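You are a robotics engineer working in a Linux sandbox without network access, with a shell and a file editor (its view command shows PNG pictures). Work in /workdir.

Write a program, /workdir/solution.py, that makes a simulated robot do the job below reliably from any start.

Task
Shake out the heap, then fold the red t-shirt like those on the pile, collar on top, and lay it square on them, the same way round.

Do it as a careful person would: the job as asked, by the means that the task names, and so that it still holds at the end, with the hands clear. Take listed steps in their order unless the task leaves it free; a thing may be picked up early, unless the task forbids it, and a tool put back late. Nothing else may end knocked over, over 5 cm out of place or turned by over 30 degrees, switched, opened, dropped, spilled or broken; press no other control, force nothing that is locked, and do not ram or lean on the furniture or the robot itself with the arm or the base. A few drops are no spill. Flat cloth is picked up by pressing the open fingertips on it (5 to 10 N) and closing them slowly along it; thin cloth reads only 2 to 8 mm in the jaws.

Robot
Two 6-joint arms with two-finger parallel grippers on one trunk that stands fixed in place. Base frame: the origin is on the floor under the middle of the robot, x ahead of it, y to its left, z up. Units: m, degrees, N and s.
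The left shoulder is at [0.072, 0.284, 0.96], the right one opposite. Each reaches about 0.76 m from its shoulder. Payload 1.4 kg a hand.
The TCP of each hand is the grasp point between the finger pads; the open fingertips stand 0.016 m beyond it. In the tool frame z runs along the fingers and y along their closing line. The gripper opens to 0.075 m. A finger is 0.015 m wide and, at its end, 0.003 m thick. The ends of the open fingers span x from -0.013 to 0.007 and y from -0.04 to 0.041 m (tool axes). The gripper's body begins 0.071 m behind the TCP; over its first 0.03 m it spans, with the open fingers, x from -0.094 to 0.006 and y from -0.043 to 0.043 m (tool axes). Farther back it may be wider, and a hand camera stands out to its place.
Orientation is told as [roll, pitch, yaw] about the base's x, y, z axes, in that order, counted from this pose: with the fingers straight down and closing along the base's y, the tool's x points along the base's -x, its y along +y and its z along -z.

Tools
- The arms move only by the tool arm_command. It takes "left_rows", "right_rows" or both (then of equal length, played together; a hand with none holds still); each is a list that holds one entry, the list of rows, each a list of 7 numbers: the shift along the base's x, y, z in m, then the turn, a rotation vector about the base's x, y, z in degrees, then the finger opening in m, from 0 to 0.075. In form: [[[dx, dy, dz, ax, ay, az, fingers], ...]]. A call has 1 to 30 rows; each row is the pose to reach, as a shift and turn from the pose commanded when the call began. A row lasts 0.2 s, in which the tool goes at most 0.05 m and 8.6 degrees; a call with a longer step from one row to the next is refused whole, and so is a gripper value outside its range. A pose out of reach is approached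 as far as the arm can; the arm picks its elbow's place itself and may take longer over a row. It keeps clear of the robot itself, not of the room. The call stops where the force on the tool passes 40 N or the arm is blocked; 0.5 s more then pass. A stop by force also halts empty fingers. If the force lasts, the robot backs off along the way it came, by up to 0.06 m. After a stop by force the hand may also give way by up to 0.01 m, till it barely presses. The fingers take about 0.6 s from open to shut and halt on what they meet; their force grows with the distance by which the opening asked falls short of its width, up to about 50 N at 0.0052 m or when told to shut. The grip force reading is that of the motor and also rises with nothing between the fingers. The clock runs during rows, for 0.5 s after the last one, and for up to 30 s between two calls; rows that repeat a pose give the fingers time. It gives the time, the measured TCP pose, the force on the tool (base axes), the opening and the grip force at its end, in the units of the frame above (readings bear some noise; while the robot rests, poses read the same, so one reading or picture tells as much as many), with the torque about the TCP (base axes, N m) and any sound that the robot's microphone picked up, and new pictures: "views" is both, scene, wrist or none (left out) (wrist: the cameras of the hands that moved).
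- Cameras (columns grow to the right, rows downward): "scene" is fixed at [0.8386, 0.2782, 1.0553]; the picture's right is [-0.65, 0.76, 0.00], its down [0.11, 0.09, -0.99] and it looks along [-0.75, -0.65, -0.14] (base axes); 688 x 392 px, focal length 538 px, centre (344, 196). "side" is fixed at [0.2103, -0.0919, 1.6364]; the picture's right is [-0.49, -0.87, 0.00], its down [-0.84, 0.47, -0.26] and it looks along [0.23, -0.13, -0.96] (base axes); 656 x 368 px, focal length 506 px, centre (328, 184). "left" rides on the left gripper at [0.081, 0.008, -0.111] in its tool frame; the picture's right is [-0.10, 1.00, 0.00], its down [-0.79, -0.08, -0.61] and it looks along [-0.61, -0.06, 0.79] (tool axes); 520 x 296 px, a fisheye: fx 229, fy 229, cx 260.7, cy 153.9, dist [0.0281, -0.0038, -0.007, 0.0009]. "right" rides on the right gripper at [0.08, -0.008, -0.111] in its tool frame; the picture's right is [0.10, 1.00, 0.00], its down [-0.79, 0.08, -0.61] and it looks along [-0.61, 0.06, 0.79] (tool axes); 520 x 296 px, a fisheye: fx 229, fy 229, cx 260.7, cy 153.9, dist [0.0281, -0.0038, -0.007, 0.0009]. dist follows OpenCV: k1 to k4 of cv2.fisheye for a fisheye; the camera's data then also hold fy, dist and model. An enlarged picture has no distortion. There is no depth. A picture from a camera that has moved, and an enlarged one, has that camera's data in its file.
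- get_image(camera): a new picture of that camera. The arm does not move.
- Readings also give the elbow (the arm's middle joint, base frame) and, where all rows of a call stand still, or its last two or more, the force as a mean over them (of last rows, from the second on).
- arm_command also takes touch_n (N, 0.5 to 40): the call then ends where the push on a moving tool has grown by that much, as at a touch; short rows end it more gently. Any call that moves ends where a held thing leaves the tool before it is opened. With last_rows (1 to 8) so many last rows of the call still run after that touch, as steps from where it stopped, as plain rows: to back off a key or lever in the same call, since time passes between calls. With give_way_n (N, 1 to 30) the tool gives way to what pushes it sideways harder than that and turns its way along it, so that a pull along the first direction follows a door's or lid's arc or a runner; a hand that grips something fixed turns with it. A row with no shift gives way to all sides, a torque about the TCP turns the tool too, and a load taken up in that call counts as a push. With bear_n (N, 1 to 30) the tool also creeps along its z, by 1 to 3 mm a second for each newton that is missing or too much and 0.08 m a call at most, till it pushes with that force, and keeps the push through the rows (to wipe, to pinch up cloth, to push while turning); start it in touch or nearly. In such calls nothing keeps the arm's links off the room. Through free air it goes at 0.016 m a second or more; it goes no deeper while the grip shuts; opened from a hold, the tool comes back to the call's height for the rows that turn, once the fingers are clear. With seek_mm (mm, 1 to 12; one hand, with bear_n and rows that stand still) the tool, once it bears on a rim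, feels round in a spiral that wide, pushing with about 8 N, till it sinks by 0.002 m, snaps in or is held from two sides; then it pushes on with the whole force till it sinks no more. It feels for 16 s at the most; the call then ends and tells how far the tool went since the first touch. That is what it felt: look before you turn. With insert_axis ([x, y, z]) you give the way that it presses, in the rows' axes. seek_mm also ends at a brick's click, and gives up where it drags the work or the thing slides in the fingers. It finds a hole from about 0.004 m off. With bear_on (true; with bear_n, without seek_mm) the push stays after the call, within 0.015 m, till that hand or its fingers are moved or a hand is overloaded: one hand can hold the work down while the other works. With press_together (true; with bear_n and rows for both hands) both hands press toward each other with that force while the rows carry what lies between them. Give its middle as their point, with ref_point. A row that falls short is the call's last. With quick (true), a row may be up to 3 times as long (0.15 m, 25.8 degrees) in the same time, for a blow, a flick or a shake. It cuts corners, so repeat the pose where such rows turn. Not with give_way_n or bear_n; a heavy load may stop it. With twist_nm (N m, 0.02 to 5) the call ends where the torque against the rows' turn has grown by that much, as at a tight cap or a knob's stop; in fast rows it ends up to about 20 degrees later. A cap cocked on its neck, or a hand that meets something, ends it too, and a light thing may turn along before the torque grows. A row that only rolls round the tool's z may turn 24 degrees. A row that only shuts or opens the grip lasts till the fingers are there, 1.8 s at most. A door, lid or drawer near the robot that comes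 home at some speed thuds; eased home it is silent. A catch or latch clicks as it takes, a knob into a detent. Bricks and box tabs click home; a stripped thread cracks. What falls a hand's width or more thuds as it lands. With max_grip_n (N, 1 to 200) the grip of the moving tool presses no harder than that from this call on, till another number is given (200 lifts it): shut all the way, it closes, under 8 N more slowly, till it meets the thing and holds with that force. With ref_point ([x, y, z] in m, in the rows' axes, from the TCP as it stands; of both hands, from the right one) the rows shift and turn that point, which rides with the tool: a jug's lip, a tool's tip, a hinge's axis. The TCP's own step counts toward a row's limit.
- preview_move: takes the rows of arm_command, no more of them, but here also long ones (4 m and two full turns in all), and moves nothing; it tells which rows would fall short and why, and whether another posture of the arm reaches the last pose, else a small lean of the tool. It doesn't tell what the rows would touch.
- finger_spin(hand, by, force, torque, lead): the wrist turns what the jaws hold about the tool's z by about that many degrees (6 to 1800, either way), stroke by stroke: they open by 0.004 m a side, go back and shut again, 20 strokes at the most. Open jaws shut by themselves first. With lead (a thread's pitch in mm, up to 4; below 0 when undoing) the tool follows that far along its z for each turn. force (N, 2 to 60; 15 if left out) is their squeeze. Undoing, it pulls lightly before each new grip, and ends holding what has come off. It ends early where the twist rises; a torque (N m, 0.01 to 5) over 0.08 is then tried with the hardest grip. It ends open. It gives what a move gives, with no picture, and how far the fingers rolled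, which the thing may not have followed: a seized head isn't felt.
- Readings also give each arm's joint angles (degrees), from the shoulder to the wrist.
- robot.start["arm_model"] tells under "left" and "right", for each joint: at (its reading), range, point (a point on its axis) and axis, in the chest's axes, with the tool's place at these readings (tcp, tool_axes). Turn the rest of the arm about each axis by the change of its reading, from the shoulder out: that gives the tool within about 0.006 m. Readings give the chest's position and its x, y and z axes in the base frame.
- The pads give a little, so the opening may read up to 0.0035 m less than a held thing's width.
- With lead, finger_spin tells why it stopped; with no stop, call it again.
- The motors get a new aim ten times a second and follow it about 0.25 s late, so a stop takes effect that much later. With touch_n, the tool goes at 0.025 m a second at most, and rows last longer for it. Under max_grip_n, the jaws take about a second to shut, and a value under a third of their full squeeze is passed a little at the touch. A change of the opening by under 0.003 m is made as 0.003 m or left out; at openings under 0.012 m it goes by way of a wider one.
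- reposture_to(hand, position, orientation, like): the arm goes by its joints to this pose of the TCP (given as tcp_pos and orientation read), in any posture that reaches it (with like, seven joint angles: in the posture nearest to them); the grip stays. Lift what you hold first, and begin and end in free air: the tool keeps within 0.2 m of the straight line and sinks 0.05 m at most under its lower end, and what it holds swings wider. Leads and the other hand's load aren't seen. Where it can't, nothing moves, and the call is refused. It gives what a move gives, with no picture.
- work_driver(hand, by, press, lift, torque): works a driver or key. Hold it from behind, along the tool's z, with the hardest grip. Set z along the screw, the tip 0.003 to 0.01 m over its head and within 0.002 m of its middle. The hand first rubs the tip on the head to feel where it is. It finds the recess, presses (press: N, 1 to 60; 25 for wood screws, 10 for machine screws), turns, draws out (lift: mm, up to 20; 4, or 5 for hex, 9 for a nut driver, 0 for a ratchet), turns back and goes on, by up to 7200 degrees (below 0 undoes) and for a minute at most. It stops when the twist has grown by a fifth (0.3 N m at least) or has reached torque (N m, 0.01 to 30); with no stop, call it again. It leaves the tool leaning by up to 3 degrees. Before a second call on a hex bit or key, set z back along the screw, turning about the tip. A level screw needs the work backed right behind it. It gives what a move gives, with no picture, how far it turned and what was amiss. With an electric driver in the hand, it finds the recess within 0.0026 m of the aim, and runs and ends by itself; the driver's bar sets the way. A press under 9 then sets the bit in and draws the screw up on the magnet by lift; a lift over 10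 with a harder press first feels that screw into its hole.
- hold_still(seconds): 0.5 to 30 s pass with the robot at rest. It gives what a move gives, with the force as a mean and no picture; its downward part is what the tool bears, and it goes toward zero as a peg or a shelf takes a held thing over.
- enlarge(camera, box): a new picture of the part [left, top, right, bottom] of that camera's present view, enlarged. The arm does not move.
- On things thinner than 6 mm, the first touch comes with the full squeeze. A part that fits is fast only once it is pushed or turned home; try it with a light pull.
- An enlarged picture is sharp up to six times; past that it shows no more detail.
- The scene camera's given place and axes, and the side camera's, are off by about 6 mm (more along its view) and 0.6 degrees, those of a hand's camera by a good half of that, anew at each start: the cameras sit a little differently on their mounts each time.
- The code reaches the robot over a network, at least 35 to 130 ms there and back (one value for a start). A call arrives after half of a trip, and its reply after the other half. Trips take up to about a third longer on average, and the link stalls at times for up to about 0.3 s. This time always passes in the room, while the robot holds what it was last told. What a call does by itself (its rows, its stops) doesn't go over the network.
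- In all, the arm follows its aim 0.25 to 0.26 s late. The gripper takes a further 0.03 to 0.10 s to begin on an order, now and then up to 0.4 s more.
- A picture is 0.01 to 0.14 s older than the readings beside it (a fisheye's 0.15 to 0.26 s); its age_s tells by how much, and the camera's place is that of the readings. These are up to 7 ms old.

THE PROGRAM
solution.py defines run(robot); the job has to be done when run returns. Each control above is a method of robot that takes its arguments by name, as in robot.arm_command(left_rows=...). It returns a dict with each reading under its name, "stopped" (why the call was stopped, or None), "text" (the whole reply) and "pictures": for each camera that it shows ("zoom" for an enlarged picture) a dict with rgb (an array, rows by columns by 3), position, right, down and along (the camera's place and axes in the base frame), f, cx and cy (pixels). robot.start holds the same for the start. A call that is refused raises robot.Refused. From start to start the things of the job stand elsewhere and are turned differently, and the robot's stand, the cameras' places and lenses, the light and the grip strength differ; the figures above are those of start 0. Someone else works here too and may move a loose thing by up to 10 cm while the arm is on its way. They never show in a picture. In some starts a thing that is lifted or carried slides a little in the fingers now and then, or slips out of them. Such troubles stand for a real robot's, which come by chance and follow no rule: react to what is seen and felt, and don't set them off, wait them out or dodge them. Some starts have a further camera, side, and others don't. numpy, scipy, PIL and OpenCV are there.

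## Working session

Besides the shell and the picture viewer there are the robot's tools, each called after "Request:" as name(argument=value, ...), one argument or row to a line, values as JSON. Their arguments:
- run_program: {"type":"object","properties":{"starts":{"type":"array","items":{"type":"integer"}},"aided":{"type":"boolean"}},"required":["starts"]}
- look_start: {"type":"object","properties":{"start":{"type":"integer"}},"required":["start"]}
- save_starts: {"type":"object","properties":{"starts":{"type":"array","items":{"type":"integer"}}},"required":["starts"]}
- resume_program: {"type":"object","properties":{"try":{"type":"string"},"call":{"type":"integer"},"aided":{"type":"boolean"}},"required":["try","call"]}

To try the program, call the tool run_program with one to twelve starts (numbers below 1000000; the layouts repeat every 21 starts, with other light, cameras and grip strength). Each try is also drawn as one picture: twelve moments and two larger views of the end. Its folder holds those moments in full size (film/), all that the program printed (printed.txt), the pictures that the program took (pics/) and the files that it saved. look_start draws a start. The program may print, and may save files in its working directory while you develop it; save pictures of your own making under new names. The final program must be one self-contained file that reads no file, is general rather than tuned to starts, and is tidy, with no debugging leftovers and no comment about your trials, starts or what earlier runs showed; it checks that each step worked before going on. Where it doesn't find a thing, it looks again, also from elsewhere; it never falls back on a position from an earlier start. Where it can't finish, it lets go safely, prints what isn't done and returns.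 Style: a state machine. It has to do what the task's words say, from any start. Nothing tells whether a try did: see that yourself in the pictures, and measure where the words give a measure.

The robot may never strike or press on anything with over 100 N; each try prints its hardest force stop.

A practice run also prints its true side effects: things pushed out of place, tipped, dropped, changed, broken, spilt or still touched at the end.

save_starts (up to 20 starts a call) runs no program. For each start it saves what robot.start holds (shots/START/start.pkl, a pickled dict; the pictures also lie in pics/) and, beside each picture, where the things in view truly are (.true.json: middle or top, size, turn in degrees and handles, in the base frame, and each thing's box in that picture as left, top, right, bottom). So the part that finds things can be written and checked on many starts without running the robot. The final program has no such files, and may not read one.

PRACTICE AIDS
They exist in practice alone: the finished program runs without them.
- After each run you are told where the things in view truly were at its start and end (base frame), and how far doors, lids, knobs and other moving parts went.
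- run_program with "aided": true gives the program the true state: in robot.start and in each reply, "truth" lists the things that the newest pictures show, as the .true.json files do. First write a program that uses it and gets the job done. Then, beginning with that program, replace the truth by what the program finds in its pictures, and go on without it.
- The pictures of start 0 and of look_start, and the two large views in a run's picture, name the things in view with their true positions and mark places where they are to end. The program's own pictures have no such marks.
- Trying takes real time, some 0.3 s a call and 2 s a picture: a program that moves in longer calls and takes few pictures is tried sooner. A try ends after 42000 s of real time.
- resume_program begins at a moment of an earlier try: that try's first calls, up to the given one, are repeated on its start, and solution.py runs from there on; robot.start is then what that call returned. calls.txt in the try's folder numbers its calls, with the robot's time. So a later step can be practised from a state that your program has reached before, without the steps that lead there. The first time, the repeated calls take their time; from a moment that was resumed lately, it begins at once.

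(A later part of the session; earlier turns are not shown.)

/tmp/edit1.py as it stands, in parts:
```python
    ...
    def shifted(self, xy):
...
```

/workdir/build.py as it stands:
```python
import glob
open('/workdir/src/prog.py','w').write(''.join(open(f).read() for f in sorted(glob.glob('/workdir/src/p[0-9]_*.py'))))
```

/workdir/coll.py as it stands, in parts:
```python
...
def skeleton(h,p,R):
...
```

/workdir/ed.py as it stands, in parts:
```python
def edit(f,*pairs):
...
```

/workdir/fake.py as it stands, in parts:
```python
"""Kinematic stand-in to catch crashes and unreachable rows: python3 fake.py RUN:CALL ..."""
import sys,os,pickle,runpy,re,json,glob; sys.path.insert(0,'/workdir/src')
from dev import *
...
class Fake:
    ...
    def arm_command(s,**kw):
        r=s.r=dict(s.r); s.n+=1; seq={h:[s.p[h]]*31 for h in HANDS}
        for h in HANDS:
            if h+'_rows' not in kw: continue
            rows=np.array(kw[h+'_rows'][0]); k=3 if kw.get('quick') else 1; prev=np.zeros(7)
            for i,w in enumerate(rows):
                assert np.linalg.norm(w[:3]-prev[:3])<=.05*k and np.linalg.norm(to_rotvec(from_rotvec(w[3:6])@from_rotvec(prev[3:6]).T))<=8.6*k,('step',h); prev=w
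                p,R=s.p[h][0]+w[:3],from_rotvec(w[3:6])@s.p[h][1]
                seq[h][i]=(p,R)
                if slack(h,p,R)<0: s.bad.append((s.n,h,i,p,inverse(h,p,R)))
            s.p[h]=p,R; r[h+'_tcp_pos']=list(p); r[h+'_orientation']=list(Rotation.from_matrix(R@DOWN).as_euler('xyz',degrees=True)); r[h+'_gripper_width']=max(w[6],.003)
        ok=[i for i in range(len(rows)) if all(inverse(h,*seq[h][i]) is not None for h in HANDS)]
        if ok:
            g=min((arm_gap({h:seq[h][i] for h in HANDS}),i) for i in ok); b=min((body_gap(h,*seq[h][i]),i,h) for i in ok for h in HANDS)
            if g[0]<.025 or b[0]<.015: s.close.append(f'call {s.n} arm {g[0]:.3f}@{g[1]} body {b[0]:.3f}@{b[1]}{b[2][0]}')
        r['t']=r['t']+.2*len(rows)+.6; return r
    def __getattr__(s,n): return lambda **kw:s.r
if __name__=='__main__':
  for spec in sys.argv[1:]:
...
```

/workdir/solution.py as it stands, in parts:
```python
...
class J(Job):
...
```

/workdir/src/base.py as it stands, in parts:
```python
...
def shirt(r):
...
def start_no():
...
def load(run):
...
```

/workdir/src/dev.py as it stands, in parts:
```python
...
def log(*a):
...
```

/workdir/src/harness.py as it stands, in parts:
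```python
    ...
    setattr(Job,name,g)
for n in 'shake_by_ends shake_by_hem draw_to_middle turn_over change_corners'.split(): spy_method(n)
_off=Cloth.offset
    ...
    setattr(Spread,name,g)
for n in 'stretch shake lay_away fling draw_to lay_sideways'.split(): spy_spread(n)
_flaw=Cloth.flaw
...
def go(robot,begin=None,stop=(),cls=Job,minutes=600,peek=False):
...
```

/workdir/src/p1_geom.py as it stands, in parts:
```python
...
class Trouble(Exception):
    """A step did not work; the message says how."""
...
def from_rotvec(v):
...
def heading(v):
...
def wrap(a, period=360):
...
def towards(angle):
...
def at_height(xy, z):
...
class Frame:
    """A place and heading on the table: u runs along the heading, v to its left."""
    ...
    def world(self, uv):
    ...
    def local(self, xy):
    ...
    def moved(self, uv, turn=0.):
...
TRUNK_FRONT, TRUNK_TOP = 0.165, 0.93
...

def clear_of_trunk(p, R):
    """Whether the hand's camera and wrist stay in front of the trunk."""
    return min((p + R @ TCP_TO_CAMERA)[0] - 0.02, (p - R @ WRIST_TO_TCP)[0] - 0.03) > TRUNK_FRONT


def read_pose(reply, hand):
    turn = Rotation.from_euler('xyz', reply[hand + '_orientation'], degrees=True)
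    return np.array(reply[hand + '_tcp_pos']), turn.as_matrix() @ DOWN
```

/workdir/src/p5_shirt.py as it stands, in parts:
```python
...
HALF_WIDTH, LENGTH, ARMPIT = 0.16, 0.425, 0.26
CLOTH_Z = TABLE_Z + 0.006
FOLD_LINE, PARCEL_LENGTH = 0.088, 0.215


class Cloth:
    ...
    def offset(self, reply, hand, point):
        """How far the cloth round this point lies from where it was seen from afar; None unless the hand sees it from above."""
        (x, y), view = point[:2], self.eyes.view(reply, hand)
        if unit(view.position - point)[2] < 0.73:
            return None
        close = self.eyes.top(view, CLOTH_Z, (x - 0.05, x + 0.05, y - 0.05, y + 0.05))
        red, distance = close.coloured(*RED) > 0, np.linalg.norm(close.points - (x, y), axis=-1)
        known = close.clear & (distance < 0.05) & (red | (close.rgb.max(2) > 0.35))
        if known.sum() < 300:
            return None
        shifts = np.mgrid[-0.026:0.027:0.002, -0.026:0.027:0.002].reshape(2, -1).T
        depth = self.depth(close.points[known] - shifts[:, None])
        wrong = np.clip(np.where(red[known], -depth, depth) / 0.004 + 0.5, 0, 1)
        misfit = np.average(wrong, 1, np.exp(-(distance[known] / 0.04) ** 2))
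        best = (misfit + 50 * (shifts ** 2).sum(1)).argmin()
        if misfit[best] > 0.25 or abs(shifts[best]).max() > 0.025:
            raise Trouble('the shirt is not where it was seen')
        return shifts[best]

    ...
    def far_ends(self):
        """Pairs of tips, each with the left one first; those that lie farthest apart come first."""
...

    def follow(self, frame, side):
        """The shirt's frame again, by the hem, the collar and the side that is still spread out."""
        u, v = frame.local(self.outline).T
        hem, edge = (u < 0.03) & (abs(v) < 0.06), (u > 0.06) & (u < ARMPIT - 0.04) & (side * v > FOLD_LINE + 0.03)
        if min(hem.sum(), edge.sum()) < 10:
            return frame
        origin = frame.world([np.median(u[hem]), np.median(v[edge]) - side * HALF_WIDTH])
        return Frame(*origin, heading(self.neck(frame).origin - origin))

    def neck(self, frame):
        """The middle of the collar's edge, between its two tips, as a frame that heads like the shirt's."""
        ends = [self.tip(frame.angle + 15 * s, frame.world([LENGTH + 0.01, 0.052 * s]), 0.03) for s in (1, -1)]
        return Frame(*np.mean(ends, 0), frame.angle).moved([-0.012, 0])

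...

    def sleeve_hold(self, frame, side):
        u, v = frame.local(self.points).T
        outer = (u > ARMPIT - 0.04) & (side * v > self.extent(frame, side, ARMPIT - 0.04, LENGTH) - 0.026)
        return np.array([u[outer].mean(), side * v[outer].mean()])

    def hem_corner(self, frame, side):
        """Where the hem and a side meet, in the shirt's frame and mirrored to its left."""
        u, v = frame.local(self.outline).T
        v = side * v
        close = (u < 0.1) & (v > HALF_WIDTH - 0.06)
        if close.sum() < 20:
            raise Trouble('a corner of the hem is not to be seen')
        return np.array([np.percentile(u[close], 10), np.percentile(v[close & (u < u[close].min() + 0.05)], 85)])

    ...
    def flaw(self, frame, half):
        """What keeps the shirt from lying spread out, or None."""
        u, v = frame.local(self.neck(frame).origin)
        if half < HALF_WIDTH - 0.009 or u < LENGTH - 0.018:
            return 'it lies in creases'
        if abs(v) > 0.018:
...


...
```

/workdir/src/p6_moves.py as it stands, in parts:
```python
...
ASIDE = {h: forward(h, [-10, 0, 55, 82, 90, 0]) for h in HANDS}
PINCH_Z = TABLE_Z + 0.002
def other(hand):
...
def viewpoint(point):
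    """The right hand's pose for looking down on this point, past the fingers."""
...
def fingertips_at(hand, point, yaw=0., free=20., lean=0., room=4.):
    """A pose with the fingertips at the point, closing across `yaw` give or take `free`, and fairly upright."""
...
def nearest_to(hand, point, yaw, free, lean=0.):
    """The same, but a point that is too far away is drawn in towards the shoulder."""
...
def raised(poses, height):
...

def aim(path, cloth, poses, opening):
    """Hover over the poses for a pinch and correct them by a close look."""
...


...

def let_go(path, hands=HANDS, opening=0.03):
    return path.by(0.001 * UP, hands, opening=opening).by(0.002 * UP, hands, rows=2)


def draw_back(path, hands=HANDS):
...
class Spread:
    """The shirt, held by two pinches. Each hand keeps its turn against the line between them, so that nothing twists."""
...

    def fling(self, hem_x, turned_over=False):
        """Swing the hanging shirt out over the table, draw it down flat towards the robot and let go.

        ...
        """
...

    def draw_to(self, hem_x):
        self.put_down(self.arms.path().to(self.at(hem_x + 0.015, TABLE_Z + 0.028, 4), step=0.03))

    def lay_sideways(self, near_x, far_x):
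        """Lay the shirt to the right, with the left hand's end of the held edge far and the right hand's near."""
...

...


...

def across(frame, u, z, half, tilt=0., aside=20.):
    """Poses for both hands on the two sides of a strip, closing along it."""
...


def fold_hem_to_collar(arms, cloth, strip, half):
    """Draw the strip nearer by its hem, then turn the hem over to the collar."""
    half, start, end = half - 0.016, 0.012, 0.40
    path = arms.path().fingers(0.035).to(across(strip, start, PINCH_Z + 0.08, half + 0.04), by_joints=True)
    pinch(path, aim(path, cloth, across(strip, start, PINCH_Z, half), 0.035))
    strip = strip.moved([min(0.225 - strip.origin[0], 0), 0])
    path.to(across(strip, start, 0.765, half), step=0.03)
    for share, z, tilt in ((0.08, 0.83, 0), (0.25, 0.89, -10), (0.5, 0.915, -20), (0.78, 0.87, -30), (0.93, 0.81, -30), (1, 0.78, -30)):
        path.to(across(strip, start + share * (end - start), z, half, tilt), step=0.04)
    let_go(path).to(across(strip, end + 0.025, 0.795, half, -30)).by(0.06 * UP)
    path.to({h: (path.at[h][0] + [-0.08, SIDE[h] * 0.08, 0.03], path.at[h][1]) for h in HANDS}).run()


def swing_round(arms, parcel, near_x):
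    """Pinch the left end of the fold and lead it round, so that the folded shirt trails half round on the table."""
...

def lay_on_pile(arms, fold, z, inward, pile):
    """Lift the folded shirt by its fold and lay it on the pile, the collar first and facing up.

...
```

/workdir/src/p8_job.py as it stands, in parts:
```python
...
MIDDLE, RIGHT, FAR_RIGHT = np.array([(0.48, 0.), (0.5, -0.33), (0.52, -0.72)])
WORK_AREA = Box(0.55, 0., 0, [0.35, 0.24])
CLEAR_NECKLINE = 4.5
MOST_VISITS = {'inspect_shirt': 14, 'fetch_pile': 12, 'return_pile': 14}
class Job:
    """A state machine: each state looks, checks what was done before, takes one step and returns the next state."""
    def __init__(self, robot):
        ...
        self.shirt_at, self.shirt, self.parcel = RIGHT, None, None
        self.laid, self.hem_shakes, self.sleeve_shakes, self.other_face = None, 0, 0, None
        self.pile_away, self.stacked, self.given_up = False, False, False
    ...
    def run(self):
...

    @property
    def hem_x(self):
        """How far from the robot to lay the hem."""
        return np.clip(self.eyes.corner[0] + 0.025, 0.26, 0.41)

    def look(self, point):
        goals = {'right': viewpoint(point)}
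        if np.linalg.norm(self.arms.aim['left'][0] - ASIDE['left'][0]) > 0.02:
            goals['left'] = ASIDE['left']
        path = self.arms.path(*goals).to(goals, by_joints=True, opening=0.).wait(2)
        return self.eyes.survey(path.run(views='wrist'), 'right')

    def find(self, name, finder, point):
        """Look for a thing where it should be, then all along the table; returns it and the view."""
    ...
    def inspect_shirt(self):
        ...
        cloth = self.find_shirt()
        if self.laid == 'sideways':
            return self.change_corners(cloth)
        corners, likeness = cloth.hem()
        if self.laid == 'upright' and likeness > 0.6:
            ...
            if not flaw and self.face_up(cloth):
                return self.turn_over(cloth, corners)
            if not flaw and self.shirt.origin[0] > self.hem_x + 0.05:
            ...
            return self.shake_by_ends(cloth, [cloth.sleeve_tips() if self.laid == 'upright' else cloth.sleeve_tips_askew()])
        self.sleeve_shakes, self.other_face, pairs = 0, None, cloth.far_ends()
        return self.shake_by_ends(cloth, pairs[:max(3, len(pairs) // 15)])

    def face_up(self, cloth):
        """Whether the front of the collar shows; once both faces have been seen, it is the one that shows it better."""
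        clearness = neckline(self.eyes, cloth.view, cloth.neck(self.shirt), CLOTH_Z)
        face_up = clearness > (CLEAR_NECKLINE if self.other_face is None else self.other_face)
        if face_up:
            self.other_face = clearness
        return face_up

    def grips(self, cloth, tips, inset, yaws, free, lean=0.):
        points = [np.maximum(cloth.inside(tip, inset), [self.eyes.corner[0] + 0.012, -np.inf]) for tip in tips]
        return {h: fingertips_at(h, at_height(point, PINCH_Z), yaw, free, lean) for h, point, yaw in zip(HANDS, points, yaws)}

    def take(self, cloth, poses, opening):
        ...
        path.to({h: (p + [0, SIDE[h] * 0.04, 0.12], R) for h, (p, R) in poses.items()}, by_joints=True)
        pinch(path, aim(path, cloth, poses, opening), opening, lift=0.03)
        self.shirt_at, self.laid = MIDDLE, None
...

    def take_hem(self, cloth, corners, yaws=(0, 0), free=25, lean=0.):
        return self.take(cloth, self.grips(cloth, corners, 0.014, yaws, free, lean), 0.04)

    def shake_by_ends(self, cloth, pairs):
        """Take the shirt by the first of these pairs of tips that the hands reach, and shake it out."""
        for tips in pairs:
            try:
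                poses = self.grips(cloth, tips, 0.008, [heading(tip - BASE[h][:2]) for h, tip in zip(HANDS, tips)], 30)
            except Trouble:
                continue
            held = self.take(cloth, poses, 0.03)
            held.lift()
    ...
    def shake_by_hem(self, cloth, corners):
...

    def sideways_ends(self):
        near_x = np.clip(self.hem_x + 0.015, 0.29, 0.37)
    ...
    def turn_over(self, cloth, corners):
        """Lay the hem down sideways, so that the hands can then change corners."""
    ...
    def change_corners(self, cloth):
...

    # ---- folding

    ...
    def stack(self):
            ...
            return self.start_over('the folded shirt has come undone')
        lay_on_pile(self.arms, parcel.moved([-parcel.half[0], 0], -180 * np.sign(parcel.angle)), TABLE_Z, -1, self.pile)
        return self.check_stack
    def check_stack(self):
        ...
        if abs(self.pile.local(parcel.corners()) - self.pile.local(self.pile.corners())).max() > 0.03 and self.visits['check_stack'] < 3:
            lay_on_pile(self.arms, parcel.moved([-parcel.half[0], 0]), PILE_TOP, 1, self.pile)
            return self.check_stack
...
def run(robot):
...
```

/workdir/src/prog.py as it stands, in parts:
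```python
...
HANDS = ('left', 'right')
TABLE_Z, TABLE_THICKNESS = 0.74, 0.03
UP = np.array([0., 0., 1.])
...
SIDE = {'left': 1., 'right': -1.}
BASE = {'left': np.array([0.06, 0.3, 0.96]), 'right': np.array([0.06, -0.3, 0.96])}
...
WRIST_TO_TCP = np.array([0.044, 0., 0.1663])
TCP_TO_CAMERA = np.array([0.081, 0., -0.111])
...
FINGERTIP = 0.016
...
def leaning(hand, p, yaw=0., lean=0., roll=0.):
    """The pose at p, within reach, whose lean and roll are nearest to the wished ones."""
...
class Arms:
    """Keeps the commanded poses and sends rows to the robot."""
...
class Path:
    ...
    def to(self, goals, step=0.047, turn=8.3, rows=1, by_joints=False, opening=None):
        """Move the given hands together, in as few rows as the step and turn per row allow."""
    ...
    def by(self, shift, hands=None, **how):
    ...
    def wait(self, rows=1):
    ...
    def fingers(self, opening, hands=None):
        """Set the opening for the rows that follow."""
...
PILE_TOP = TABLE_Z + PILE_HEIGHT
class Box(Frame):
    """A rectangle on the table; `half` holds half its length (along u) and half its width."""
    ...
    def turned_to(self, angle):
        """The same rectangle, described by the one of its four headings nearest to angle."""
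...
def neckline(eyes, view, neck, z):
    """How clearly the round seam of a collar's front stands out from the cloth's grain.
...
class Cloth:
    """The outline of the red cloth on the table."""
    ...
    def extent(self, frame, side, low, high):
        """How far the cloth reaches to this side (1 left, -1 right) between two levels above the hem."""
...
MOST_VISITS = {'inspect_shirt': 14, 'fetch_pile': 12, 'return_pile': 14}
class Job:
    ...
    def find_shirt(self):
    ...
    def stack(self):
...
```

View /workdir/view/a.jpg

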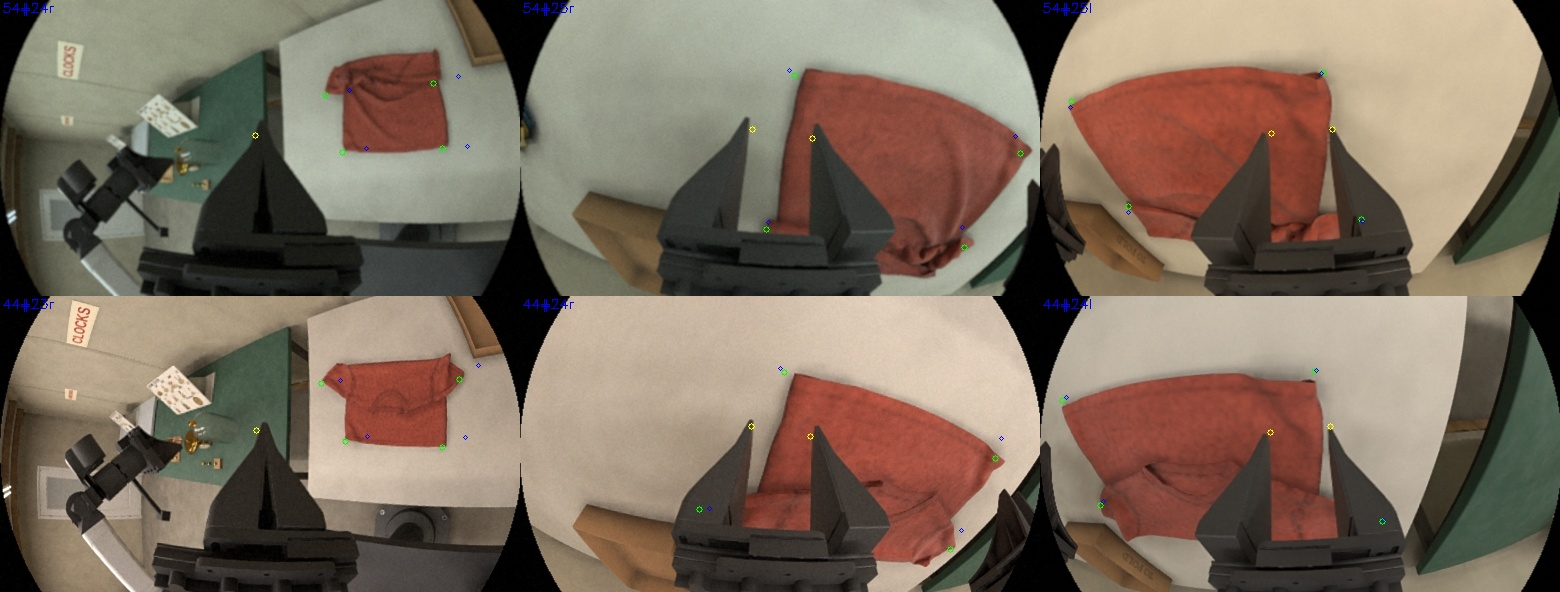

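```bash
cd /workdir; python3 - <<'E'
from ed import edit
edit('p5_shirt.py',
 ("""        \"\"\"How far the cloth round this point lies from where it was seen from afar; None unless the hand sees it from above.\"\"\"""",
  """        \"\"\"How far the cloth round this point lies from where it was seen from afar, if the hand sees it from above.\"\"\""""),
 ("""< 0.73:
            return None""","""< 0.73:
            return np.zeros(2)"""),
 ("""< 300:
            return None""","""< 300:
            return np.zeros(2)"""),
 ("np.mgrid[-0.026:0.027:0.002, -0.026:0.027:0.002]","np.mgrid[-0.036:0.037:0.002, -0.036:0.037:0.002]"),
 ("misfit[best] > 0.25 or abs(shifts[best]).max() > 0.025","misfit[best] > 0.15 or abs(shifts[best]).max() > 0.035"),
 (("    def follow(","    def neck("),'''    def follow(self, frame, side):
        """The shirt's frame again, by the hem, the collar and the side that is still spread out."""
        u, v = frame.local(self.outline).T
        hem, edge = (u < 0.03) & (abs(v) < 0.06), (u > 0.06) & (u < ARMPIT - 0.04) & (side * v > FOLD_LINE + 0.03)
        if min(hem.sum(), edge.sum()) < 10:
            return frame
        slope, offset = np.polyfit(u[edge], v[edge], 1)
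        return frame.moved([np.median(u[hem]), offset - side * HALF_WIDTH], np.degrees(slope))

'''),
 (("    def sleeve_hold(","    def hem_corner("),'''    def sleeve_hold(self, frame, side):
        """Where to take a sleeve, in the shirt's frame and mirrored to its left."""
        u, v = frame.local(self.points).T
        sleeve = (u > ARMPIT - 0.04) & (u < max(FARTHEST_HOLD - frame.origin[0], ARMPIT + 0.03))
        outer = sleeve & (side * v > (side * v[sleeve]).max() - 0.03)
        return np.array([u[outer].mean(), side * v[outer].mean()])

'''),
 ("FOLD_LINE, PARCEL_LENGTH = 0.088, 0.215","FOLD_LINE, PARCEL_LENGTH = 0.088, 0.215\nFARTHEST_HOLD = 0.71"),
 ("u < LENGTH - 0.018","u < LENGTH - 0.04"),
)
edit('p6_moves.py',
 (("def aim(","def let_go("),'''def shifted(poses, offsets):
    return {h: (p + at_height(offsets[h], 0), R) for h, (p, R) in poses.items()}


def aim(path, cloth, poses, opening):
    """Hover over the poses for a pinch; returns how far each hand sees the cloth off its pose."""
    reply = path.fingers(opening, list(poses)).to(raised(poses, 0.05), by_joints=True).wait(2).run(views='wrist')
    return {h: cloth.offset(reply, h, p + FINGERTIP * R[:, 2]) for h, (p, R) in poses.items()}


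def pinch(path, poses, opening=0.035, lift=0.015):
    """Press the open fingertips on the cloth, close them along it and raise it a little."""
    arms, hands = path.arms, list(poses)
    depth = {h: np.interp(np.linalg.norm((p - BASE[h])[:2]), [0.3, 0.5, 0.62], [0.008, 0.012, 0.016]) + arms.deeper[h]
             for h, (p, R) in poses.items()}
    path.fingers(opening, hands).to(raised(poses, 0.05), by_joints=True).to(raised(poses, 0.012), step=0.02)
    path.to({h: (p - depth[h] * UP, R) for h, (p, R) in poses.items()}, rows=3).by(-0.0005 * UP, hands)
    try:
        path.run()
        path.by(0.002 * UP, hands, opening=0.014, rows=3).by(0.001 * UP, hands, opening=0.).by(0.003 * UP, hands, rows=3)
        path.to(raised(poses, lift), step=0.02).run()
    except Trouble as trouble:
        for h in hands:
            arms.deeper[h] -= 0.003 * (h in str(trouble) and 'force' in str(trouble))
        raise
    for h in hands:
        if not arms.holds(h):
            arms.deeper[h] = min(arms.deeper[h] + 0.0015, 0.004)
            raise Trouble(f'the {h} hand caught no cloth')


'''),
 (("    def fling(","    def draw_to("),'''    def fling(self, hem_x):
        """Swing the hanging shirt out over the table, draw it down flat towards the robot and let go."""
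        path = self.arms.path()
        path.to(self.at(0.33, 1.22, 70)).run()
        for x, z, lean in ((0.42, 1.22, 70), (0.55, 1.21, 78), (0.66, 1.17, 82), (0.67, 1.15, 82), (0.67, 1.04, 74),
                           (0.63, 0.91, 54), (0.57, 0.83, 36)):
            path.to(self.at(x, z, lean), step=0.149, turn=25)
        path.run(quick=True)
        self.draw_to(hem_x)

'''),
 ("self.at(hem_x + 0.015, TABLE_Z + 0.028, 4), step=0.03))","self.at(hem_x + 0.015, TABLE_Z + 0.028, 4), step=0.035))"),
 (("    def lay_sideways(","def across("),'''    def lay_crossed(self, near, far):
        """Lay the shirt down to the right, with the left hand's pinch at the far point and the right hand's at the near one."""
        def pose(hand, point, turn, lean):
            yaw = heading(point - BASE[hand]) * 0.75
            return leaning(hand, point, yaw, lean, np.clip(self.rolls[hand] + turn - yaw, -90, 90))

        def at(y, z, turn, lean):
            line = max((far[0] - near[0]) / 2, 0.11) * towards(90 + turn)
            return {h: pose(h, at_height([far[0], y] - abs(line) * [1, 0] + SIDE[h] * line, z), turn, lean) for h in HANDS}

        path = self.arms.path().to(self.at(0.45, 1.04, 45)).to(at(-0.1, 1.19, -35, 55)).to(at(-0.18, 1.05, -55, 45))
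        path.to(at(-0.15, 0.86, -65, 32)).to(at(far[1] - 0.04, TABLE_Z + 0.03, -70, 28), step=0.035)
        draw_back(let_go(path, ['left']), ['left']).to({'left': ASIDE['left']}, by_joints=True)
        path.to({'right': pose('right', at_height(near, TABLE_Z + 0.026), -70, 20)}, step=0.035)
        draw_back(let_go(path, ['right']), ['right']).run()


HEM_TILT, HEM_SPARE, SLEEVE_SPARE, ARC = 50, 0.03, 0., 0.7


def fold_side(arms, cloth, shirt, hand):
    """Turn the side next to this hand over: it takes the sleeve and the other hand the corner of the hem.

    The other hand goes first, and leans over with the cloth, which also makes room for this one.
    """
    side, helper = SIDE[hand], other(hand)
    holds = {hand: cloth.sleeve_hold(shirt, side), helper: cloth.hem_corner(shirt, side) + [0.022, -0.012]}
    taken_up = {hand: np.interp(holds[hand][1], [0.185, 0.215], [0.012, -0.008]) + SLEEVE_SPARE, helper: HEM_SPARE}
    offsets = {h: np.zeros(2) for h in HANDS}
    upright = fingertips_at(helper, at_height(shirt.world(holds[helper] * [1, side]), PINCH_Z), shirt.angle, 20, room=8)[1]

    def at(h, angle, above=0., beyond=0.):
        (u, v), c, s = holds[h], np.cos(np.radians(angle)), np.sin(np.radians(angle))
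        radius = v - FOLD_LINE - taken_up[h] / 2
        point = at_height(shirt.world([u, side * (v - radius * (1 - c) - beyond)]) + offsets[h], PINCH_Z + above + ARC * radius * s)
        if h == hand:
            return {h: nearest_to(h, point, shirt.angle, 25 if angle else 15)}
        R = from_rotvec(side * np.interp(angle, [0, 60, 180], [0, 42, HEM_TILT]) * at_height(towards(shirt.angle), 0)) @ upright
        return {h: (point - FINGERTIP * R[:, 2], R)}

    def both(*where):
        return {**at(hand, *where), **at(helper, *where)}

    rests = {h: leaning(h, at_height(shirt.world([0.08, SIDE[h] * 0.3]), 0.95)) for h in HANDS}
    path = arms.path().fingers(0.035, [helper]).to({hand: ASIDE[hand], **at(helper, 0, 0.12)}, by_joints=True)
    offsets.update(aim(path, cloth, at(helper, 0), 0.035))
    pinch(path, at(helper, 0), lift=0.012)
    path.fingers(0.035, [hand]).to(at(helper, 60, 0.01)).to(at(hand, 0, 0.13), by_joints=True)
    offsets.update(aim(path, cloth, at(hand, 0), 0.035))
    pinch(path, at(hand, 0), lift=0.012)
    for angle in (55, 90, 130, 165):
        path.to(both(angle, 0.01), step=0.035)
    let_go(path.to(both(180, 0.014, -0.003)), opening=0.025).to(both(180, 0.024, 0.013)).by([-0.01, 0, 0.05], step=0.03)
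    path.to({helper: rests[helper]}, by_joints=True).to({hand: rests[hand]}, by_joints=True).run()


'''),
 ("half, start, end = half - 0.016, 0.012, 0.40","half, start, end = half - 0.016, 0.012, 0.385"),
 ("""    pinch(path, aim(path, cloth, across(strip, start, PINCH_Z, half), 0.035))
    strip = strip.moved([min(0.225 - strip.origin[0], 0), 0])
    path.to(across(strip, start, 0.765, half), step=0.03)
""","""    offsets = aim(path, cloth, across(strip, start, PINCH_Z, half), 0.035)

    def at(u, z, tilt=0.):
        return shifted(across(strip, u, z, half, tilt), offsets)

    pinch(path, at(start, PINCH_Z))
    strip = strip.moved([min(0.225 - strip.origin[0], 0), 0])
    path.to(at(start, 0.765), step=0.03)
"""),
 ("path.to(across(strip, start + share * (end - start), z, half, tilt), step=0.04)","path.to(at(start + share * (end - start), z, tilt), step=0.04)"),
 ("let_go(path).to(across(strip, end + 0.025, 0.795, half, -30))","let_go(path).to(at(end + 0.025, 0.795, -30))"),
 (("def lay_on_pile(",None),'''def lay_on_pile(arms, parcel, z, pile):
    """Lift the folded shirt, which lies at height z, by its fold and lay it on the pile, the collar first and facing up."""
    def at(frame, u, height, tilt, wider=0.006):
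        return across(frame, u, height, np.clip(parcel.half[1] - 0.015, 0.07, 0.08) + wider, tilt, 35)

    inward, length = 1 if abs(parcel.angle) < 90 else -1, 2 * parcel.half[0] + 0.009
    fold = parcel.moved([-parcel.half[0], 0], wrap(parcel.angle, 180) - parcel.angle)
    path = arms.path().fingers(0.05).to(at(fold, 0.016 * inward, z + 0.09, 15 * inward, 0.036), by_joints=True)
    pinch(path, at(fold, 0.016 * inward, z + 0.008, 15 * inward, 0.), opening=0.05, lift=0.02)
    for u, height in ((0.04, 0.13), (0.1, 0.23), (0.08, 0.28)):
        path.to(at(fold, u * inward, z + height, 10), step=0.04)
    collar = pile.moved([length / 2 + 0.012, 0])
    path.to(at(collar, 0.04, PILE_TOP + length + 0.02, 10), step=0.04).wait(1)
    path.to(at(collar, 0.035, PILE_TOP + length - 0.01, 10), step=0.02).wait(2)
    for angle in (20, 40, 60, 78, 90):
        c, s = abs(np.cos(np.radians(angle))), np.sin(np.radians(angle))
        path.to(at(collar, 0.035 - (length + 0.02) * s ** 1.35, PILE_TOP + 0.018 + (length - 0.028) * c ** 1.35, 10 + angle / 4.5), step=0.03)
    let_go(path.wait(2), opening=0.035).to(at(collar, -length - 0.015, PILE_TOP + 0.05, 30), step=0.02).by(0.06 * UP)
    path.by([0, 0.12, 0.04], ['left']).run()
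'''),
)
edit('p8_job.py',
 ("CLEAR_NECKLINE = 4.5","CLEAR_NECKLINE = 7.5"),
 ("self.laid, self.hem_shakes, self.sleeve_shakes, self.other_face = None, 0, 0, None","self.laid, self.hem_shakes, self.sleeve_shakes, self.necklines = None, 0, 0, []"),
 ("""        if self.laid == 'sideways':
            return self.change_corners(cloth)
""","""        if self.laid == 'crossed':
            return self.shake_by_ends(cloth, [[cloth.tip(*end) for end in zip((100, 55), self.crossed_sleeves)]])
"""),
 ("return self.turn_over(cloth, corners)","return self.cross_sleeves(cloth)"),
 ("self.sleeve_shakes, self.other_face, pairs = 0, None, cloth.far_ends()","self.sleeve_shakes, pairs = 0, cloth.far_ends()"),
 (("    def face_up(","    def grips("),'''    def face_up(self, cloth):
        """Whether the front of the collar shows; after two turns, the face that shows it better counts as the front."""
        self.necklines.append(neckline(self.eyes, cloth.view, cloth.neck(self.shirt), CLOTH_Z))
        return self.necklines[-1] > (CLEAR_NECKLINE if len(self.necklines) < 3 else max(CLEAR_NECKLINE, np.mean(self.necklines)))

'''),
 ("pinch(path, aim(path, cloth, poses, opening), opening, lift=0.03)","pinch(path, shifted(poses, aim(path, cloth, poses, opening)), opening, lift=0.03)"),
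 (("    def take_hem(","    def shake_by_ends("),'''    def take_hem(self, cloth, corners):
        return self.take(cloth, self.grips(cloth, corners, 0.014, (0, 0), 25), 0.04)

'''),
 ("    def grips(self, cloth, tips, inset, yaws, free, lean=0.):","    def grips(self, cloth, tips, inset, yaws, free):"),
 ("PINCH_Z), yaw, free, lean) for h","PINCH_Z), yaw, free) for h"),
 ("""        for tips in pairs:
            try:
                poses = self.grips(cloth, tips, 0.008,""","""        inset, opening = (0.014, 0.035) if self.laid else (0.008, 0.03)
        for tips in pairs:
            try:
                poses = self.grips(cloth, tips, inset,"""),
 ("held = self.take(cloth, poses, 0.03)","held = self.take(cloth, poses, opening)"),
 (("    def sideways_ends(","    # ---- folding"),'''    @property
    def crossed_sleeves(self):
        return np.array([(self.hem_x + 0.05, 0.12), (np.clip(self.hem_x + 0.25, 0.58, 0.64), -0.02)])

    def cross_sleeves(self, cloth):
        """Lay the sleeves down crossed: when each hand then takes the other one, the shirt turns over."""
        points = {h: self.shirt.world(cloth.sleeve_hold(self.shirt, SIDE[h]) * [1, SIDE[h]]) for h in HANDS}
        poses = {h: nearest_to(h, at_height(point, PINCH_Z), self.shirt.angle, 15) for h, point in points.items()}
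        self.take(cloth, poses, 0.035).lay_crossed(*self.crossed_sleeves)
        self.laid = 'crossed'
        return self.inspect_shirt

'''),
 ("lay_on_pile(self.arms, parcel.moved([-parcel.half[0], 0], -180 * np.sign(parcel.angle)), TABLE_Z, -1, self.pile)","lay_on_pile(self.arms, parcel, TABLE_Z, self.pile)"),
 ("lay_on_pile(self.arms, parcel.moved([-parcel.half[0], 0]), PILE_TOP, 1, self.pile)","lay_on_pile(self.arms, parcel, PILE_TOP, self.pile)"),
)
edit('harness.py',("shake_by_ends shake_by_hem draw_to_middle turn_over change_corners","shake_by_ends shake_by_hem draw_to_middle cross_sleeves"),("draw_to lay_sideways","draw_to lay_crossed"))
E
python3 build.py; cat > /tmp/k1.py <<'E'
import sys; sys.path.insert(0,'/workdir/src'); sys.path.insert(0,'/workdir')
from fake import *
f=Fake('016_start13:0'); A=Arms(f)
class C:
    offset=lambda *a:np.zeros(2)
    sleeve_hold=lambda s,F,side:np.array([min(.32,.69-F.origin[0]),s.v]); v=.21
    hem_corner=lambda *a:np.array([0,.16])
    inside=lambda s,t,i:np.array(t)
    tip=lambda s,d,near:np.array(near)
C=C(); J=Job(f); J.arms=A
only=sys.argv[1:]
def test(name,fn,pt=MIDDLE):
    if only and not any(o in name for o in only): return
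    A.path().to({'left':ASIDE['left'],'right':viewpoint(pt)},by_joints=True,opening=0.).run()
    f.bad=[]; f.close=[]; f.n=0; t=f.r['t']
    try: fn(); A.path().to({'left':ASIDE['left'],'right':viewpoint(pt)},by_joints=True,opening=0.).run(); e=''
    except Exception as x: e=repr(x)
    print(name,'t %.0f'%(f.r['t']-t),e,'bad',len(f.bad),[(b[:3],b[3].round(2),None if b[4] is None else b[4].round()) for b in f.bad[:2]],f.close)
if __name__=='__main__':
  for e in(.2,.25,.3,.35,.4):
    J.eyes.corner=np.array([e,.35]); hx=J.hem_x; print('hem_x',hx)
    S=J.shirt=Frame(hx,0,0); T=lambda *p:[np.array(q) for q in p]
    def span(v):
        def st(s,most): s.half_span=min(v,most)
        Spread.stretch=st
    span(.148)
    test(' fling',lambda:J.shake_by_hem(C,T((hx+.01,.15),(hx+.01,-.15))))
    test(' cross',lambda:J.cross_sleeves(C))
    test(' draw',lambda:J.take_hem(C,T((.385,.15),(.385,-.15))).draw_to(hx))
    span(.22); test(' swap',lambda:J.shake_by_ends(C,[J.crossed_sleeves]))
    test(' heap',lambda:J.shake_by_ends(C,[T((e+.06,-.19),(e+.135,-.35))]))
    test(' sleeves',lambda:J.shake_by_ends(C,[T((min(hx+.33,.66),.22),(min(hx+.33,.66),-.22))]))
    span(.27); test(' diag',lambda:J.shake_by_ends(C,[T((hx+.3,.22),(hx+.03,-.15))]))
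    for C.v in(.17,.215):
      for h in HANDS: test(' fold '+h,lambda:fold_side(A,C,Frame(hx,-.01,3),h))
    test(' half',lambda:fold_hem_to_collar(A,C,S,.085))
    test(' swing',lambda:swing_round(A,Box(.54,-.02,-4,[.102,.087]),max(.29,hx-.045)))
    P=Box(max(.42,hx+.055),-.24,2,[.102,.087])
    test(' lay',lambda:lay_on_pile(A,Box(max(.29,hx-.045)+.2,-.02,-177,[.107,.087]),TABLE_Z,P))
    test(' relay',lambda:lay_on_pile(A,P,PILE_TOP,P))
E
sed -i 's/g\[0\]<.025/g[0]<.035/' fake.py; python3 /tmp/k1.py 2>&1 | cut -c1-260 | grep -v "bad 0 \[\] \[\]$"; python3 /tmp/k1.py fold cross swap| head -7
```

```text
hem_x 0.26
 fling t 25  bad 0 [] ['call 2 arm 0.178@6 body 0.008@6l', 'call 3 arm 0.178@1 body 0.008@0l', 'call 7 arm 0.174@0 body 0.013@8l']
 draw t 18  bad 0 [] ['call 4 arm 0.178@0 body 0.013@3l']
 fold left t 32  bad 0 [] ['call 2 arm 0.136@0 body 0.011@6r', 'call 3 arm 0.146@7 body 0.011@0r']
 fold left t 33  bad 0 [] ['call 2 arm 0.136@0 body 0.011@6r', 'call 3 arm 0.146@7 body 0.011@0r', 'call 7 arm 0.034@20 body 0.020@9r']
 fold right t 32  bad 0 [] ['call 7 arm 0.033@20 body 0.016@15l']
hem_x 0.275
 fold left t 33  bad 0 [] ['call 7 arm 0.026@20 body 0.035@9r']
 fold right t 33  bad 0 [] ['call 7 arm 0.035@20 body 0.023@15l']
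hem_x 0.325
hem_x 0.375
 fold left t 32  bad 0 [] ['call 7 arm 0.032@20 body 0.093@17r']
 fold right t 33  bad 0 [] ['call 7 arm 0.019@20 body 0.075@17l']
hem_x 0.41
 fold right t 32  bad 0 [] ['call 7 arm 0.030@16 body 0.101@14l']
 fold left t 32  bad 0 [] ['call 7 arm 0.005@19 body 0.116@17r']
 fold right t 33  bad 0 [] ['call 7 arm -0.001@19 body 0.101@17l']
hem_x 0.26
 cross t 29  bad 0 [] []
 swap t 27  bad 0 [] []
 fold left t 32  bad 0 [] ['call 2 arm 0.136@0 body 0.011@6r', 'call 3 arm 0.146@7 body 0.011@0r']
 fold right t 32  bad 0 [] []
 fold left t 33  bad 0 [] ['call 2 arm 0.136@0 body 0.011@6r', 'call 3 arm 0.146@7 body 0.011@0r', 'call 7 arm 0.034@20 body 0.020@9r']
 fold right t 32  bad 0 [] ['call 7 arm 0.033@20 body 0.016@15l']
```

```bash
cd /workdir; python3 - <<'E'
from ed import edit
edit('p6_moves.py',
 ("""    rests = {h: leaning(h, at_height(shirt.world([0.08, SIDE[h] * 0.3]), 0.95)) for h in HANDS}
    path = arms.path().fingers(0.035, [helper]).to({hand: ASIDE[hand], **at(helper, 0, 0.12)}, by_joints=True)""",
 """    waiting = {hand: leaning(hand, [0.5, side * 0.36, 0.92], 0, 15)}
    path = arms.path().fingers(0.035).to({**waiting, **at(helper, 0, 0.12)}, by_joints=True)"""),
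 ("path.fingers(0.035, [hand]).to(at(helper, 60, 0.01)).to(at(hand, 0, 0.13), by_joints=True)","path.to(at(helper, 60, 0.01))"),
 (""".to(both(180, 0.024, 0.013)).by([-0.01, 0, 0.05], step=0.03)
    path.to({helper: rests[helper]}, by_joints=True).to({hand: rests[hand]}, by_joints=True).run()""",""".to(both(180, 0.024, 0.013))
    path.to({**raised(at(hand, 180, 0.024, 0.013), 0.06), **at(helper, 180, 0.06, 0.08)}, step=0.03)
    path.to({**waiting, **at(helper, 180, 0.12, 0.15)}, by_joints=True).run()"""),
)
edit('p8_job.py',("0.025, 0.26, 0.41)","0.025, 0.27, 0.41)"))
E
python3 build.py; python3 /tmp/k1.py fold 2>&1 | cut -c1-260 
```

```text
hem_x 0.27
 fold left t 28  bad 0 [] []
 fold right t 28  bad 0 [] []
 fold left t 29  bad 0 [] []
 fold right t 29  bad 0 [] []
hem_x 0.275
 fold left t 28  bad 0 [] []
 fold right t 28  bad 0 [] []
 fold left t 29  bad 0 [] []
 fold right t 29  bad 0 [] []
hem_x 0.325
 fold left t 29  bad 0 [] []
 fold right t 28  bad 0 [] []
 fold left t 29  bad 0 [] []
 fold right t 29  bad 0 [] []
hem_x 0.375
 fold left t 28  bad 0 [] []
 fold right t 29  bad 0 [] []
 fold left t 29  bad 0 [] []
 fold right t 29  bad 0 [] []
hem_x 0.41
 fold left t 28  bad 0 [] []
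 fold right t 29  bad 0 [] []
 fold left t 29  bad 0 [] []
 fold right t 29  bad 0 [] []
```

```bash
cd /workdir; cat > /tmp/g2.py <<'E'
import sys; sys.path.insert(0,'/workdir/src'); sys.path.insert(0,'/workdir')
from fake import *
from coll import skeleton
for s in(49,50,54):
    L=load(f'028_start{s}')
    for n,name,kw,r in L:
        if name=='arm_command' and r['left_tcp_pos'][1]<-.1 and r['left_tcp_pos'][2]<.83 and n<20:
            p,R=read_pose(r,'left'); B=np.array([[a+t*(b-a) for t in np.linspace(0,1,7)] for a,b in skeleton('left',p,R)[1:]])
            d=np.stack([np.maximum(B[...,0]-.165,0),np.maximum(np.maximum(B[...,2]-.851,.826-B[...,2]),0)],-1)
            print(s,n,p,r['left_orientation'],(np.linalg.norm(d,axis=-1)-np.array([.047,.038,.025,.007,.018,.014])[:,None]).min(1),'wrist',p-R@WRIST_TO_TCP,'cam',p+R@TCP_TO_CAMERA,'body' in r['text'])
E
python3 /tmp/g2.py; grep -h -A3 "^#9 " runs/028_start50/log.txt | cut -c1-100; grep -A12 "meet the robot's body; short" runs/028_start50/log.txt | cut -c1-170 | tail -8
```

```text
49 8 [ 0.217 -0.294  0.811] [0.1, -32.7, -76.1] [0.141 0.091 0.046 0.046 0.005 0.037] wrist [ 0.204 -0.243  0.974] cam [ 0.186 -0.17   0.86 ] False
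49 9 [ 0.22  -0.307  0.774] [0.2, -35.9, -76.0] [0.1   0.055 0.029 0.028 0.007 0.039] wrist [ 0.205 -0.247  0.935] cam [ 0.188 -0.181  0.817] False
49 10 [ 0.217 -0.29   0.776] [0.4, -31.4, -75.9] [0.109 0.06  0.028 0.026 0.002 0.036] wrist [ 0.204 -0.243  0.941] cam [ 0.185 -0.167  0.829] False
50 8 [ 0.213 -0.263  0.813] [-0.1, -24.5, -80.5] [0.155 0.1   0.047 0.046 0.023 0.035] wrist [ 0.209 -0.234  0.982] cam [ 0.194 -0.145  0.88 ] False
50 9 [ 0.21  -0.264  0.812] [-0.1, -24.5, -80.6] [0.154 0.099 0.045 0.044 0.021 0.032] wrist [ 0.206 -0.235  0.982] cam [ 0.191 -0.146  0.88 ] True
50 14 [ 0.223 -0.259  0.812] [-0.2, -24.6, -74.7] [0.156 0.102 0.055 0.053 0.021 0.045] wrist [ 0.216 -0.231  0.982] cam [ 0.192 -0.143  0.88 ] False
50 15 [ 0.215 -0.275  0.767] [-0.3, -25.9, -74.7] [0.109 0.057 0.027 0.027 0.001 0.037] wrist [ 0.207 -0.243  0.936] cam [ 0.184 -0.158  0.832] False
50 16 [ 0.213 -0.262  0.775] [0.2, -22.9, -74.5] [ 0.119  0.065  0.027  0.026 -0.002  0.035] wrist [ 0.206 -0.239  0.945] cam [ 0.181 -0.149  0.845] False
54 11 [ 0.214 -0.22   0.811] [0.1, -14.5, -79.5] [0.162 0.103 0.047 0.045 0.038 0.036] wrist [ 0.214 -0.221  0.983] cam [ 0.194 -0.116  0.899] False
54 12 [ 0.216 -0.214  0.762] [0.3, -15.2, -79.6] [0.113 0.059 0.029 0.028 0.013 0.039] wrist [ 0.215 -0.213  0.934] cam [ 0.196 -0.109  0.847] False
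54 13 [ 0.214 -0.203  0.774] [0.0, -12.4, -79.9] [0.126 0.069 0.029 0.027 0.016 0.037] wrist [ 0.215 -0.21   0.945] cam [ 0.196 -0.102  0.865] False
#9 t37.0 4s | l [ 0.21  -0.264  0.812] F[-4 10  1] w29.9 g0 | r [ 0.381 -0.398  0.81 ] F[-2  0  0] w
inspect_shirt: left hand out of reach, approached as far as the arm can: row 1 (row 1: the arm would
#10 t39.0 5s | l [ 0.203 -0.232  0.903] F[ 0  2 -1] w29.9 g0 | r [ 0.38  -0.395  0.917] F[-3  0 -3] 
== inspect_shirt call 12 t 41 min 2
    find_cloth . . -> area 0.024 len 0.184 hem 0.00
  >> shake_by_ends . (([ 0.216 -0.261], [ 0.392 -0.401]), ([ 0.216 -0.261], [ 0.39  -0.403]), ([ 0.222 -0.255], [ 0.392 -0.401]), ([ 0.222 -0.255], [ 0.39  -0.403]), ([ 0
#14 t51.3 19s | l [ 0.223 -0.259  0.812] F[-2  5  1] w29.9 g0 | r [ 0.388 -0.399  0.812] F[ 0 -1  1] w29.9 g0 
     truth red [0.294, -0.327, 0.774] [[0.36, -0.326, 0.742], [0.313, -0.323, 0.742], [0.265, -0.233, 0.741], [0.343, -0.4, 0.741]] [0.221, -0.327, 0.747] 0.19 0.857
     truth folded yellow [0.401, -0.653, 0.771] -110.0 0
     truth folded blue t [0.396, -0.657, 0.75] -112.0 0
     truth cardboard fla [0.726, -0.375, 0.767] -176.0 0
    offset left [ 0.223 -0.265  0.742] [-0.008 -0.012]
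```

```bash
cd /workdir; python3 - <<'E'
from ed import edit
import re
edit('p2_arms.py' if 'def clear_of_trunk' in open('src/p2_arms.py').read() else 'p1_geom.py',
 (("def clear_of_trunk(","def read_pose("),'''def trunk_gap(p, R):
    """How far the hand's camera and wrist stay in front of the trunk."""
    return min((p + R @ TCP_TO_CAMERA)[0] - 0.02, (p - R @ WRIST_TO_TCP)[0] - 0.037) - TRUNK_FRONT


'''))
for f in('p1_geom','p2_arms','p6_moves','p7_slide','p8_job'):
    s=open(f'src/{f}.py').read(); s=s.replace('clear_of_trunk(p, R)','trunk_gap(p, R) > 0'); open(f'src/{f}.py','w').write(s)
edit('p6_moves.py',("    return {h: cloth.offset(reply, h, p + FINGERTIP * R[:, 2]) for h, (p, R) in poses.items()}",
"    return {h: np.maximum(cloth.offset(reply, h, p + FINGERTIP * R[:, 2]), [-trunk_gap(p, R), -np.inf]) for h, (p, R) in poses.items()}"))
E
python3 build.py; grep -n trunk_gap src/prog.py | cut -c1-170; python3 /tmp/k1.py 2>&1 | cut -c1-260 | grep -v "bad 0 \[\] \[\]$"; python3 /tmp/k4.py | tail -5 | cut -c1-200
cat > /tmp/g3.py <<'E'
import sys; sys.path.insert(0,'/workdir/src')
from dev import *; from prog import *
for y in(-.2,-.26,-.3,-.34):
  for x in(.212,.22):
    try: p,R=fingertips_at('left',[x,y,.742],heading(np.array([x,y])-BASE['left'][:2]),30); print(x,y,p,R[:,2],trunk_gap(p,R))
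    except Trouble as t: print(x,y,t)
E
python3 /tmp/g3.py
```

```text
155:def trunk_gap(p, R):
171:        if slack(hand, p, R) > 4 and (p[2] > TRUNK_TOP or trunk_gap(p, R) > 0):
871:        if trunk_gap(p, R) > 0 and slack(hand, p, R) > room and slack(hand, p + 0.05 * UP, R) > 1:
913:    return {h: np.maximum(cloth.offset(reply, h, p + FINGERTIP * R[:, 2]), [-trunk_gap(p, R), -np.inf]) for h, (p, R) in poses.items()}
1149:            if all(slack(hand, p + 0.006 * unit(BASE[hand] - p), R) > 1 and trunk_gap(p, R) > 0 for p, R in poses):
hem_x 0.27
hem_x 0.275
hem_x 0.325
hem_x 0.375
hem_x 0.41
['stop', 'r0', 'stop', 'r-90'] 99 [ 0.72  0.   90.  ] t 56  bad 0 [] []
['stop', 'r0', 'stop', 'l180'] 99 [  0.72   0.   120.  ] t 54  bad 0 [] []
['r0', 'r0'] 99 [ 0.72  0.14 60.  ] t 29  bad 0 [] []
['stop', 'r0', 'stop', 'l-90'] 99 [ 0.72  0.14 90.  ] t 51  bad 0 [] []
['stop', 'r0', 'stop', 'l180'] 99 [  0.72   0.14 120.  ] t 53  bad 0 [] []
0.212 -0.2 [ 0.211 -0.197  0.758] [ 0.036 -0.17  -0.985] 0.005987600555053291
0.22 -0.2 [ 0.219 -0.197  0.758] [ 0.053 -0.165 -0.985] 0.003966898382176037
0.212 -0.26 [ 0.211 -0.254  0.757] [ 0.066 -0.369 -0.927] 0.005137798591186488
0.22 -0.26 [ 0.218 -0.254  0.757] [ 0.103 -0.36  -0.927] 0.0012980555377703207
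0.212 -0.3 [ 0.211 -0.292  0.756] [ 0.08  -0.494 -0.866] 0.0015046330865677304
0.22 -0.3 [ 0.219 -0.292  0.756] [ 0.091 -0.522 -0.848] 0.007774270041323222
0.212 -0.34 [ 0.211 -0.33   0.754] [ 0.038 -0.642 -0.766] 0.00510730330780354
0.22 -0.34 [ 0.218 -0.33   0.754] [ 0.101 -0.635 -0.766] 0.004889603749027166
```

```bash
cd /workdir; cat > solution.py <<'E'
import sys; sys.path.insert(0,'/workdir/src')
from harness import *
prog.MOST_VISITS.update(inspect_shirt=8,fetch_pile=7,return_pile=8,stack=2)
n=start_no()
if n in(70,66,75): prog.HEM_TILT,prog.HEM_SPARE=60,.02
if n in(76,77,79): prog.ARC=.9
def flaw_of_fold(s,frame,side):
    w=[round(float(s.extent(frame,side,u,u+.06)),3) for u in np.arange(.02,.36,.06)]; log('    widths',side,w)
    if max(w)>.14: return 'a side is not folded'
Cloth.flaw_of_fold=flaw_of_fold
class J(Job):
    def face_up(self,cloth):
        r=Job.face_up(self,cloth); c=self.arms.robot.T['red t-shirt']['own_corners']; t=c[0][1]>c[1][1]
        log('    face_up',r,'true',t); return t
    def give_up(self,state): raise Stop
    def find_parcel(self,angle):
        parcel=prog.find_parcel(self.eyes,self.find_shirt().view,TABLE_Z); return parcel and parcel.turned_to(angle)
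    def start_over(self,flaw): log('starting over',flaw); raise Stop
def run(robot):
    go(robot,minutes=120,cls=J)
E
cp -r src /tmp/src_029; python3 fake.py 028_start43:0 2>&1 | tail -3 | cut -c1-300
```

```text
028_start43:0 t 98 0 [] []
```

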